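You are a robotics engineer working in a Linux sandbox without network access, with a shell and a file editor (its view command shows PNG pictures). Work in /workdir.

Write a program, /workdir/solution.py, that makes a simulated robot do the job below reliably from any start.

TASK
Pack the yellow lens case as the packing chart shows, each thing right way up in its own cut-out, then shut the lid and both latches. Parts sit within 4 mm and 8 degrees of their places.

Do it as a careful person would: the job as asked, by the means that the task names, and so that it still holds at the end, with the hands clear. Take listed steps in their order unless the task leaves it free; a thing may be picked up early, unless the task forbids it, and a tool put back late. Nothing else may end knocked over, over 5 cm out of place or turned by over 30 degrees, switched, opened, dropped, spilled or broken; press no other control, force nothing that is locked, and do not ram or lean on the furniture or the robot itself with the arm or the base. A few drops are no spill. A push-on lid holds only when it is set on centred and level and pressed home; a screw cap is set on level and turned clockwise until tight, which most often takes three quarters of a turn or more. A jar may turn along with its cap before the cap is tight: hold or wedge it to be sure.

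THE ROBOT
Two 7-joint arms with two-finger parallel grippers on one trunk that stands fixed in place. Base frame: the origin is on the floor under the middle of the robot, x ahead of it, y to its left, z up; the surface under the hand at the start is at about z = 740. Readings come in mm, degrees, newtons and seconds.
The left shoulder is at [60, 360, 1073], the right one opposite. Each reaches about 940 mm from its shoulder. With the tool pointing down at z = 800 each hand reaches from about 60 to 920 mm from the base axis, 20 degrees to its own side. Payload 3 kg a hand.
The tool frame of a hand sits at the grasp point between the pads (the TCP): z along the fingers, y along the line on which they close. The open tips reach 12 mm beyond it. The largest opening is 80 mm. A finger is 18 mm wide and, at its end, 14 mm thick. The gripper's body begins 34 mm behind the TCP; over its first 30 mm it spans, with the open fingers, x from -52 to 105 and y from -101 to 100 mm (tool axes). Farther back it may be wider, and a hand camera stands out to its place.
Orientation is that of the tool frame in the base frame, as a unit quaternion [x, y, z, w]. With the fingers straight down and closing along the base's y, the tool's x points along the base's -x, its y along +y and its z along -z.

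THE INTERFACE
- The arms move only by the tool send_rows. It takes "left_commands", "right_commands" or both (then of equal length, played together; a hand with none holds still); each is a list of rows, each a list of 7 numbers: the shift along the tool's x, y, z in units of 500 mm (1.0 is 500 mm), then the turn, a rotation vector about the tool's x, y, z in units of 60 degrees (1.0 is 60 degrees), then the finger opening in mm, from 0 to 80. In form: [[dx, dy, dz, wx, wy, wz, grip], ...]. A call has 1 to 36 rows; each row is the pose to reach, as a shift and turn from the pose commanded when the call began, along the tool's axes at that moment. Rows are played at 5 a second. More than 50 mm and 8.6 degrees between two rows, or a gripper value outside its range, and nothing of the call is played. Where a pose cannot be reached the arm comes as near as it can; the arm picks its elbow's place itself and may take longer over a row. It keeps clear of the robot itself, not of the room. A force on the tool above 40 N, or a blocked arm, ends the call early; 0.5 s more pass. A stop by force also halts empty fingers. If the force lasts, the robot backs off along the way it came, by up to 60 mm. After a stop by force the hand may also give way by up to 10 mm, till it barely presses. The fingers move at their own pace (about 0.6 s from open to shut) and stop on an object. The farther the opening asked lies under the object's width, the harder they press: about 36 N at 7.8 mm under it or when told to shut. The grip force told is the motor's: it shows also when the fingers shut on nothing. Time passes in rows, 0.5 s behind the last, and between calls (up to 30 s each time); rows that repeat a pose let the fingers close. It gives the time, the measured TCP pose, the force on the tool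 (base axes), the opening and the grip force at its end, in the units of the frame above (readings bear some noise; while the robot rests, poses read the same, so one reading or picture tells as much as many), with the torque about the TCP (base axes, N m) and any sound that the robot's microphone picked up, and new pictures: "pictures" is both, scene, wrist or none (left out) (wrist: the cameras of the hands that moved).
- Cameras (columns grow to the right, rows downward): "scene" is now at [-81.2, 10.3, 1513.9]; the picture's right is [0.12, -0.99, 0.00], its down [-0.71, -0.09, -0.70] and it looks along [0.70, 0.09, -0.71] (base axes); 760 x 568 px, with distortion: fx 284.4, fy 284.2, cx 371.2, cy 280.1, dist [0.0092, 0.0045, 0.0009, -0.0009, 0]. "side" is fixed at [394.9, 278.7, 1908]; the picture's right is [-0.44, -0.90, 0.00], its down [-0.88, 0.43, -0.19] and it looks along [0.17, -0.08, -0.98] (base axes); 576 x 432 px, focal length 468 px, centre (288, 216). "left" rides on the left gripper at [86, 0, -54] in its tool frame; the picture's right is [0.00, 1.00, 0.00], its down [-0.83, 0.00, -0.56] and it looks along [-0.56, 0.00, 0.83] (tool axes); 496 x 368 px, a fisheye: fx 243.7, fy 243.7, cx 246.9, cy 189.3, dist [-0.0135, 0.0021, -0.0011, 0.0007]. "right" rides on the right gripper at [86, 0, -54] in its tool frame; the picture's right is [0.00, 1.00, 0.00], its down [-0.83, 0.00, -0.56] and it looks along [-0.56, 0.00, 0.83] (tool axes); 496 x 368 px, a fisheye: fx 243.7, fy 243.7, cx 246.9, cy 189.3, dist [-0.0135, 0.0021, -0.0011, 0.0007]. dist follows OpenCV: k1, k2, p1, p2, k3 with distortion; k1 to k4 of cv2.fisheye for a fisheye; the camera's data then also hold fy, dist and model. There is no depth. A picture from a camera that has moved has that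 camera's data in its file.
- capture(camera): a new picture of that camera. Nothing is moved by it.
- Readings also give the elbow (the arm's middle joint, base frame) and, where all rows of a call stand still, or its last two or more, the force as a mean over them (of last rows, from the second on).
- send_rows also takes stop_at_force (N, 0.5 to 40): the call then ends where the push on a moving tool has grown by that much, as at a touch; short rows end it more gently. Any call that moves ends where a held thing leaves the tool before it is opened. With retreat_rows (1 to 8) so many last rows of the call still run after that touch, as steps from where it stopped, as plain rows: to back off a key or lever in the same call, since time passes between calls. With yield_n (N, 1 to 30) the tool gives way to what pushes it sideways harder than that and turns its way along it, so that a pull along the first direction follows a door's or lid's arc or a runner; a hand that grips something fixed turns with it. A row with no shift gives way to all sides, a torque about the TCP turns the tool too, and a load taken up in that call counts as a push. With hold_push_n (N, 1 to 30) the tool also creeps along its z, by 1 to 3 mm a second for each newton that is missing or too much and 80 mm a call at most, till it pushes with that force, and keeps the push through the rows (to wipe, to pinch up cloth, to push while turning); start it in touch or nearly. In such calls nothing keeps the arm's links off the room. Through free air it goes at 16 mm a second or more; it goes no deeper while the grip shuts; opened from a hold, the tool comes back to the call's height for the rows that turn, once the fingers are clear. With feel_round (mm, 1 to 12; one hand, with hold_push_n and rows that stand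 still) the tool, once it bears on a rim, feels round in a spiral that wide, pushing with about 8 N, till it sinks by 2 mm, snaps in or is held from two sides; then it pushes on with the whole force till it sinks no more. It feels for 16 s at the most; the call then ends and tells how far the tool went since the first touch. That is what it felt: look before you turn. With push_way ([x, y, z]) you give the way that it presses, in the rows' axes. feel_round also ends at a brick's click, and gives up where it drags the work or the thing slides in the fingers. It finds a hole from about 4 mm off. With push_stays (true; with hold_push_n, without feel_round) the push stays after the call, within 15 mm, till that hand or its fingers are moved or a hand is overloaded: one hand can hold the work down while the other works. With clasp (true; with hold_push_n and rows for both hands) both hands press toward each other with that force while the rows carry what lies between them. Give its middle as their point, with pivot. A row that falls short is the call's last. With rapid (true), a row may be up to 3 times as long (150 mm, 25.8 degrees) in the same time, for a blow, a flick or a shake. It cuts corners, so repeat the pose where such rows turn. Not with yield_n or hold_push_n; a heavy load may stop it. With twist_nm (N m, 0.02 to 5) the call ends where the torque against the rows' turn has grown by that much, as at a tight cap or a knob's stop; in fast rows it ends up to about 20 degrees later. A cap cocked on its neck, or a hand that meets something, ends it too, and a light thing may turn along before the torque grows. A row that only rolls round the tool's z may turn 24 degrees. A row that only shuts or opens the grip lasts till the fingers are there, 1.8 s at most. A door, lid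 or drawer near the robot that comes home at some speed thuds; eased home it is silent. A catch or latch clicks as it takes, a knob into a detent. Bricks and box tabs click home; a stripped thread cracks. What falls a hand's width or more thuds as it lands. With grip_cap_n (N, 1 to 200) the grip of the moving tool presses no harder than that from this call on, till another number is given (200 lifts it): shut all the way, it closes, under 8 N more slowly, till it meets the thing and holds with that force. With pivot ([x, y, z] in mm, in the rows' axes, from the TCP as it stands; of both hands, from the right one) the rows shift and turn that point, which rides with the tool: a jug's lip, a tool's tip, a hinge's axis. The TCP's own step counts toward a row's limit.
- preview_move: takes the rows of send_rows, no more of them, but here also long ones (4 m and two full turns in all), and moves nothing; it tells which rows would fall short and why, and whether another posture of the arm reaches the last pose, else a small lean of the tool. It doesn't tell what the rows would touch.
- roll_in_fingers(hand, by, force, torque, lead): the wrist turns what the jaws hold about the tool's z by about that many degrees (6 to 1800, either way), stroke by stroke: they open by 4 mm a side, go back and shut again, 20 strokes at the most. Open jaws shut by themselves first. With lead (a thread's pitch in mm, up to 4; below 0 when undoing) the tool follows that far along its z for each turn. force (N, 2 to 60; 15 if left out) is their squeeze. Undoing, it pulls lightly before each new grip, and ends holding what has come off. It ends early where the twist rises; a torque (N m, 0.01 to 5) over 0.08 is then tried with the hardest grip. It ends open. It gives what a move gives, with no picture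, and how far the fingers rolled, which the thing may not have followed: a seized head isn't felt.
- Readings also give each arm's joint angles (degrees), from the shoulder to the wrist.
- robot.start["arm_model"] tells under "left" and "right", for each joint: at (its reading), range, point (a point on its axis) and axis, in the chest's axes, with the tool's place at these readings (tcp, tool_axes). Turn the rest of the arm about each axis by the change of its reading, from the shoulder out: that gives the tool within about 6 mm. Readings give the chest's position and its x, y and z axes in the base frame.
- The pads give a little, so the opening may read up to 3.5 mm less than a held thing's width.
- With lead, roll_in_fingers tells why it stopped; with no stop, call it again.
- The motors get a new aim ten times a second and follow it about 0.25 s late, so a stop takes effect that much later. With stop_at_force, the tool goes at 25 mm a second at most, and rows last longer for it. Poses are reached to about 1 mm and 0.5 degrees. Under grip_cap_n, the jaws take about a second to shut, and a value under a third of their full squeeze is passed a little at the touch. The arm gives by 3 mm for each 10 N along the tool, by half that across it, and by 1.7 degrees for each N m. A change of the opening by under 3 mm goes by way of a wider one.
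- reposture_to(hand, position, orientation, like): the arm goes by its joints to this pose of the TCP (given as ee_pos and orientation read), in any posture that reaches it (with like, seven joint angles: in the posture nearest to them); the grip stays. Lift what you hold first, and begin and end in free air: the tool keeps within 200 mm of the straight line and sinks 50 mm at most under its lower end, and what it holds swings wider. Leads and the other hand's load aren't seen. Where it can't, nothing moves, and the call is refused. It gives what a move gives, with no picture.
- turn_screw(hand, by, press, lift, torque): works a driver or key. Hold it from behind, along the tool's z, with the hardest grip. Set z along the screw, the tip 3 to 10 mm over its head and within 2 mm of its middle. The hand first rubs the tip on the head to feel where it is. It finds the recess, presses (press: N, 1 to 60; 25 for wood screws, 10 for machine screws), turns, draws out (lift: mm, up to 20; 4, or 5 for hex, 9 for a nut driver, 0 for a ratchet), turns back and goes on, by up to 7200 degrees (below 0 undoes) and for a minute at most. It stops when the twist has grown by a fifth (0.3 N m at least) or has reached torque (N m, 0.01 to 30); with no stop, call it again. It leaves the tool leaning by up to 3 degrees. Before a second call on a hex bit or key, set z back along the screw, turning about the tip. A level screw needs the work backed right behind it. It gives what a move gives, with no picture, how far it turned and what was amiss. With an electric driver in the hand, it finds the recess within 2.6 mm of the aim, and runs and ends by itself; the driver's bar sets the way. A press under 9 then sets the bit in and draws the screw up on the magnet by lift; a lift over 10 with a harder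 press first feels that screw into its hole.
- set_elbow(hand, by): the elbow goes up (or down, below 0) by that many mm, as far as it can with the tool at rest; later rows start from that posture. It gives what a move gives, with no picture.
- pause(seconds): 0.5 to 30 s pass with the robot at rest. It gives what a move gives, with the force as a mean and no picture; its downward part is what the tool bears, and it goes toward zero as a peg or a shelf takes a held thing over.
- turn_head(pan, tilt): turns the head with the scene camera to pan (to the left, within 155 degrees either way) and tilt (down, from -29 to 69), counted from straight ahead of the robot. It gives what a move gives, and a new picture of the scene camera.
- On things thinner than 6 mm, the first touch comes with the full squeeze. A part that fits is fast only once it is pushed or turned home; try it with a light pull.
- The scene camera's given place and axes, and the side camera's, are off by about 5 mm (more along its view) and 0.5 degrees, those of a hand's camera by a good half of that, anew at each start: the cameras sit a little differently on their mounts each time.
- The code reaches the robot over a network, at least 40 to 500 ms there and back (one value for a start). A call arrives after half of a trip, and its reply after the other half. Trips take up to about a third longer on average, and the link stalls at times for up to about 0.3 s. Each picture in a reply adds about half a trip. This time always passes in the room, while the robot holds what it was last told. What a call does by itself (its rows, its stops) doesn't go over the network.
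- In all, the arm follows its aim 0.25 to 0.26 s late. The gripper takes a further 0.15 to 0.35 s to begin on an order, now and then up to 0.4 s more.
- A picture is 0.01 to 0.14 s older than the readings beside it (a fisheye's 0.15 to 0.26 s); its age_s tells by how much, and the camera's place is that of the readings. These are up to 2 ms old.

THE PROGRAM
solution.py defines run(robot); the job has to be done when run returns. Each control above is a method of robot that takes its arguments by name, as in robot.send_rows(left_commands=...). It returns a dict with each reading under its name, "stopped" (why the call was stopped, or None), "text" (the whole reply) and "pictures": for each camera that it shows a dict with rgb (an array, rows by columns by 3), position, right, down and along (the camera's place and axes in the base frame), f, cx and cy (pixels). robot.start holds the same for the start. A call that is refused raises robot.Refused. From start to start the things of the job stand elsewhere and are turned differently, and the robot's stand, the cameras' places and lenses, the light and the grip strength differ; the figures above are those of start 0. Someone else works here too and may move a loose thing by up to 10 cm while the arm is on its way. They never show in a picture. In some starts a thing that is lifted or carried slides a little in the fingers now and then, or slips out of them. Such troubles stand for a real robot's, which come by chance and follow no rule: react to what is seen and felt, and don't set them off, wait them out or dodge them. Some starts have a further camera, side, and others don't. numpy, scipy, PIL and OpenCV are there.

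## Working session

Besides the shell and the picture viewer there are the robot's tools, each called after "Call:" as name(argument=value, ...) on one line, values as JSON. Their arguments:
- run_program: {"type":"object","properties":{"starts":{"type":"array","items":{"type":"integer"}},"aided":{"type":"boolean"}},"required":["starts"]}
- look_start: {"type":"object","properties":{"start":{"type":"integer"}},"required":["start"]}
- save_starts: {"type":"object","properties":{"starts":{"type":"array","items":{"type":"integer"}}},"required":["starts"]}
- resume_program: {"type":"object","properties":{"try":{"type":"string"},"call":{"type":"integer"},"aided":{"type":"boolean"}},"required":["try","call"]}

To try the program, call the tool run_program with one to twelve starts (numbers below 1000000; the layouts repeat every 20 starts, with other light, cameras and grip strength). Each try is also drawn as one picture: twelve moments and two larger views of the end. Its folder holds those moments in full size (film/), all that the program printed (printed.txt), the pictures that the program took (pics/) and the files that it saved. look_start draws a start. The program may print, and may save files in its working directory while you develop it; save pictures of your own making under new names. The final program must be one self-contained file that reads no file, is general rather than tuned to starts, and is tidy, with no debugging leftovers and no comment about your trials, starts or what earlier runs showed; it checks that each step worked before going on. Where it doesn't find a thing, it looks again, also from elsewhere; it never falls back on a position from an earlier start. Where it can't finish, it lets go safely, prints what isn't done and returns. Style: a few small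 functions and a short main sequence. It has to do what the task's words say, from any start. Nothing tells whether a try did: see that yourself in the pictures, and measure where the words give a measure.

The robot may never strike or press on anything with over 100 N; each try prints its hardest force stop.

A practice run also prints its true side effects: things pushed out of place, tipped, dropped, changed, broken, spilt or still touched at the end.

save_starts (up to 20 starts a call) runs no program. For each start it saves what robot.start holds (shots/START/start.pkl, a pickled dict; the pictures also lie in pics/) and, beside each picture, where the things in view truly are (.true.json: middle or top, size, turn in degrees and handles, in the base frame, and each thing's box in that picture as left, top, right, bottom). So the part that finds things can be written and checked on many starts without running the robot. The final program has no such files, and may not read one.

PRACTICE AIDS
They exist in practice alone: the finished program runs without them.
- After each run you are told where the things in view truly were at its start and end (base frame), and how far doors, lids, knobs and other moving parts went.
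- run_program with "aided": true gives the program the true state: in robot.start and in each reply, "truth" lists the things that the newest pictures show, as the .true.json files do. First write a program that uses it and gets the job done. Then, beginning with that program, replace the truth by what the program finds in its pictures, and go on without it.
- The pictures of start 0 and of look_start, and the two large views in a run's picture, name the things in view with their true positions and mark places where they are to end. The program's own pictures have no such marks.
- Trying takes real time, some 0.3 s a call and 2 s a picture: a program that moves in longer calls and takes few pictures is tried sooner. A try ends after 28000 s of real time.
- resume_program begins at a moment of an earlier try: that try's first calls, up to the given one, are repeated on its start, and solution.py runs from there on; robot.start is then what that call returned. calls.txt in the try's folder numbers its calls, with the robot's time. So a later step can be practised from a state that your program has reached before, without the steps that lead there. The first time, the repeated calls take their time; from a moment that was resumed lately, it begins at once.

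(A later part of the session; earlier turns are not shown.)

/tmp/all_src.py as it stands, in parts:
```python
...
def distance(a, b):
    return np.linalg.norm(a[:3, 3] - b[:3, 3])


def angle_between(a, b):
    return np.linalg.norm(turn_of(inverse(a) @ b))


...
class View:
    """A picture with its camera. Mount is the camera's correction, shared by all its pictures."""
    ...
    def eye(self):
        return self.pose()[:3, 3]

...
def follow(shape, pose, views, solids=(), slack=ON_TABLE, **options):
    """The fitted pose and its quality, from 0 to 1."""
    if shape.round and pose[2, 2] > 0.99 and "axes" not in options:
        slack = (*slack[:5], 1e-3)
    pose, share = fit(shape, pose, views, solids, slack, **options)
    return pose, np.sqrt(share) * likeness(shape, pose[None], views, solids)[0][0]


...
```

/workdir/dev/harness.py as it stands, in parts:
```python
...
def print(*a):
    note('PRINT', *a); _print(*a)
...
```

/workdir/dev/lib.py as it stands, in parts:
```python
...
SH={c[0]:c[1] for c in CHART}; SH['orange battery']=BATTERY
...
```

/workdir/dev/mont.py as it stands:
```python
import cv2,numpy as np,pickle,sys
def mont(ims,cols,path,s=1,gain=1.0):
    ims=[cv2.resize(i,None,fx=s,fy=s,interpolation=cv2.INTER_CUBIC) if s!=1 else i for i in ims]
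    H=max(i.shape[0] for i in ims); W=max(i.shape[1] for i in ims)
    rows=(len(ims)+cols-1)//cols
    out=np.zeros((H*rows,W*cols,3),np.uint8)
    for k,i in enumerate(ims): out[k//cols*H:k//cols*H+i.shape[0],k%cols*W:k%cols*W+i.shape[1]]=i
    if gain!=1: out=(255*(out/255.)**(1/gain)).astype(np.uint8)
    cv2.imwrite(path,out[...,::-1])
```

```bash
cd /workdir; cat > /tmp/t22.py <<'EOF'
import sys,re; sys.path.insert(0,'/workdir/dev')
from lib import *
rows=[]
for f in sorted(glob.glob('/tmp/held_*.pkl')):
    for name,pic,mount,blinds,hand,held,(i,T) in pickle.load(open(f,'rb')):
        v=View(pic,mount,blinds); sh=SH[name]; p0=hand@held
        t=min([t for t in T if name in t['name']],key=lambda t:np.linalg.norm(t['centre']-p0[:3,3]),default=None)
        a,qa=follow(sh,p0,[v],(),(0.5,0.5,8,0.5,0.5,0.5),axes=np.eye(3))
        b,qb=follow(sh,p0,[v],(),(8,0.5,8,1,15,1),axes=hand[:3,:3])
        d=lambda p:(p-p0)[:3,3].round(1)
        tv=None if t is None else (t['centre']-p0[:3,3]).round(1)
        if distance(b,p0)>2 or angle_between(b,p0)>2 or distance(a,p0)>2 or qa<.6 or (t and np.linalg.norm(tv)>2.5):
            print(f[-6:-4],i,name[:6],'true',tv,t and t.get('tilt'),'slide %.2f'%qa,d(a),'free %.2f'%qb,d(b),'%.1f'%angle_between(b,p0))
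EOF
python3 /tmp/t22.py
```

```text
19 76 fishey true [-2.3  1.3  0.6] 0 slide 0.69 [-0.2 -0.3  0.2] free 0.73 [-2.  -0.   1.1] 0.9
19 100 portra true [-1.5  0.4  0.7] 0 slide 0.71 [-0.  -0.6  0.9] free 0.81 [-2.6 -0.4  2.1] 1.1
19 161 flash  true [-0.2  2.7  0.1] 0 slide 0.61 [-0.2  0.2  0.4] free 0.63 [-0.1  0.1  0.6] 0.9
21 193 batter true [ 0.4 -0.4 -0.3] 1 slide 0.79 [-0.2 -0.1  0.7] free 0.89 [-1.3 -0.1  1. ] 2.6
21 214 batter true [ 0.9 -0.2  0.3] 0 slide 0.74 [ 0.  -0.   1.4] free 0.90 [-1.7  0.2  2.4] 3.3
21 235 flash  true [-0.  -0.7 -0.1] 0 slide 0.64 [-0.2  0.1 -0.8] free 0.77 [-0.   2.8 -1.1] 0.8
23 109 portra true [-1.2 -0.3 -0. ] 0 slide 0.70 [ 0.  -0.3  0.1] free 0.75 [-2.2 -0.5  1.5] 0.8
23 189 batter true [-0.2  0.4 -0.3] 0 slide 0.77 [-0.2 -0.4  0.2] free 0.92 [-1.6 -0.6  0.9] 2.6
23 211 batter true [-0.2 -0.6 -0. ] 0 slide 0.81 [-0.4  0.   0.9] free 0.89 [-2.2 -0.   2. ] 1.0
23 231 flash  true [-0.  -1.1  0.4] 0 slide 0.69 [ 0.2  0.  -0.1] free 0.84 [-0.1  3.6 -1.6] 1.0
23 290 wide l true [-1.7 -0.8  0.3] 0 slide 0.61 [-0.6  0.2  0.4] free 0.71 [-1.8 -0.1  1.2] 0.4
28 139 lens b true [ 0.5 -0.6  0.4] 0 slide 0.53 [ 0.  -0.4  0.1] free 0.53 [-0.  -0.7 -0.2] 0.4
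28 200 batter true [-0.4  0.1 -0.9] 0 slide 0.85 [-0.1 -0.4  0.5] free 0.92 [-1.1 -0.5  0.8] 3.0
28 217 flash  true [-0.3 -0.1  0. ] 0 slide 0.69 [0.3 0.2 1.1] free 0.85 [-0.2  5.2 -1.4] 0.9
30 55 air bl true [-0.2  0.  -7.1] 1 slide 0.84 [-0.1  0.6 -8.3] free 0.85 [-0.1  0.5 -8.5] 1.0
32 93 portra true [-0.5  0.7  0.4] 0 slide 0.76 [-0.3 -0.5  1. ] free 0.75 [-2.1 -0.3  1.7] 0.8
32 197 batter true [-1.6  0.4  0.2] 0 slide 0.77 [-0.2 -0.8  0.8] free 0.91 [-1.4 -1.   1.3] 1.3
32 232 flash  true [-0.2 -1.   0.4] 0 slide 0.61 [ 0.   0.  -0.2] free 0.77 [-0.3  3.  -2.1] 0.7
```

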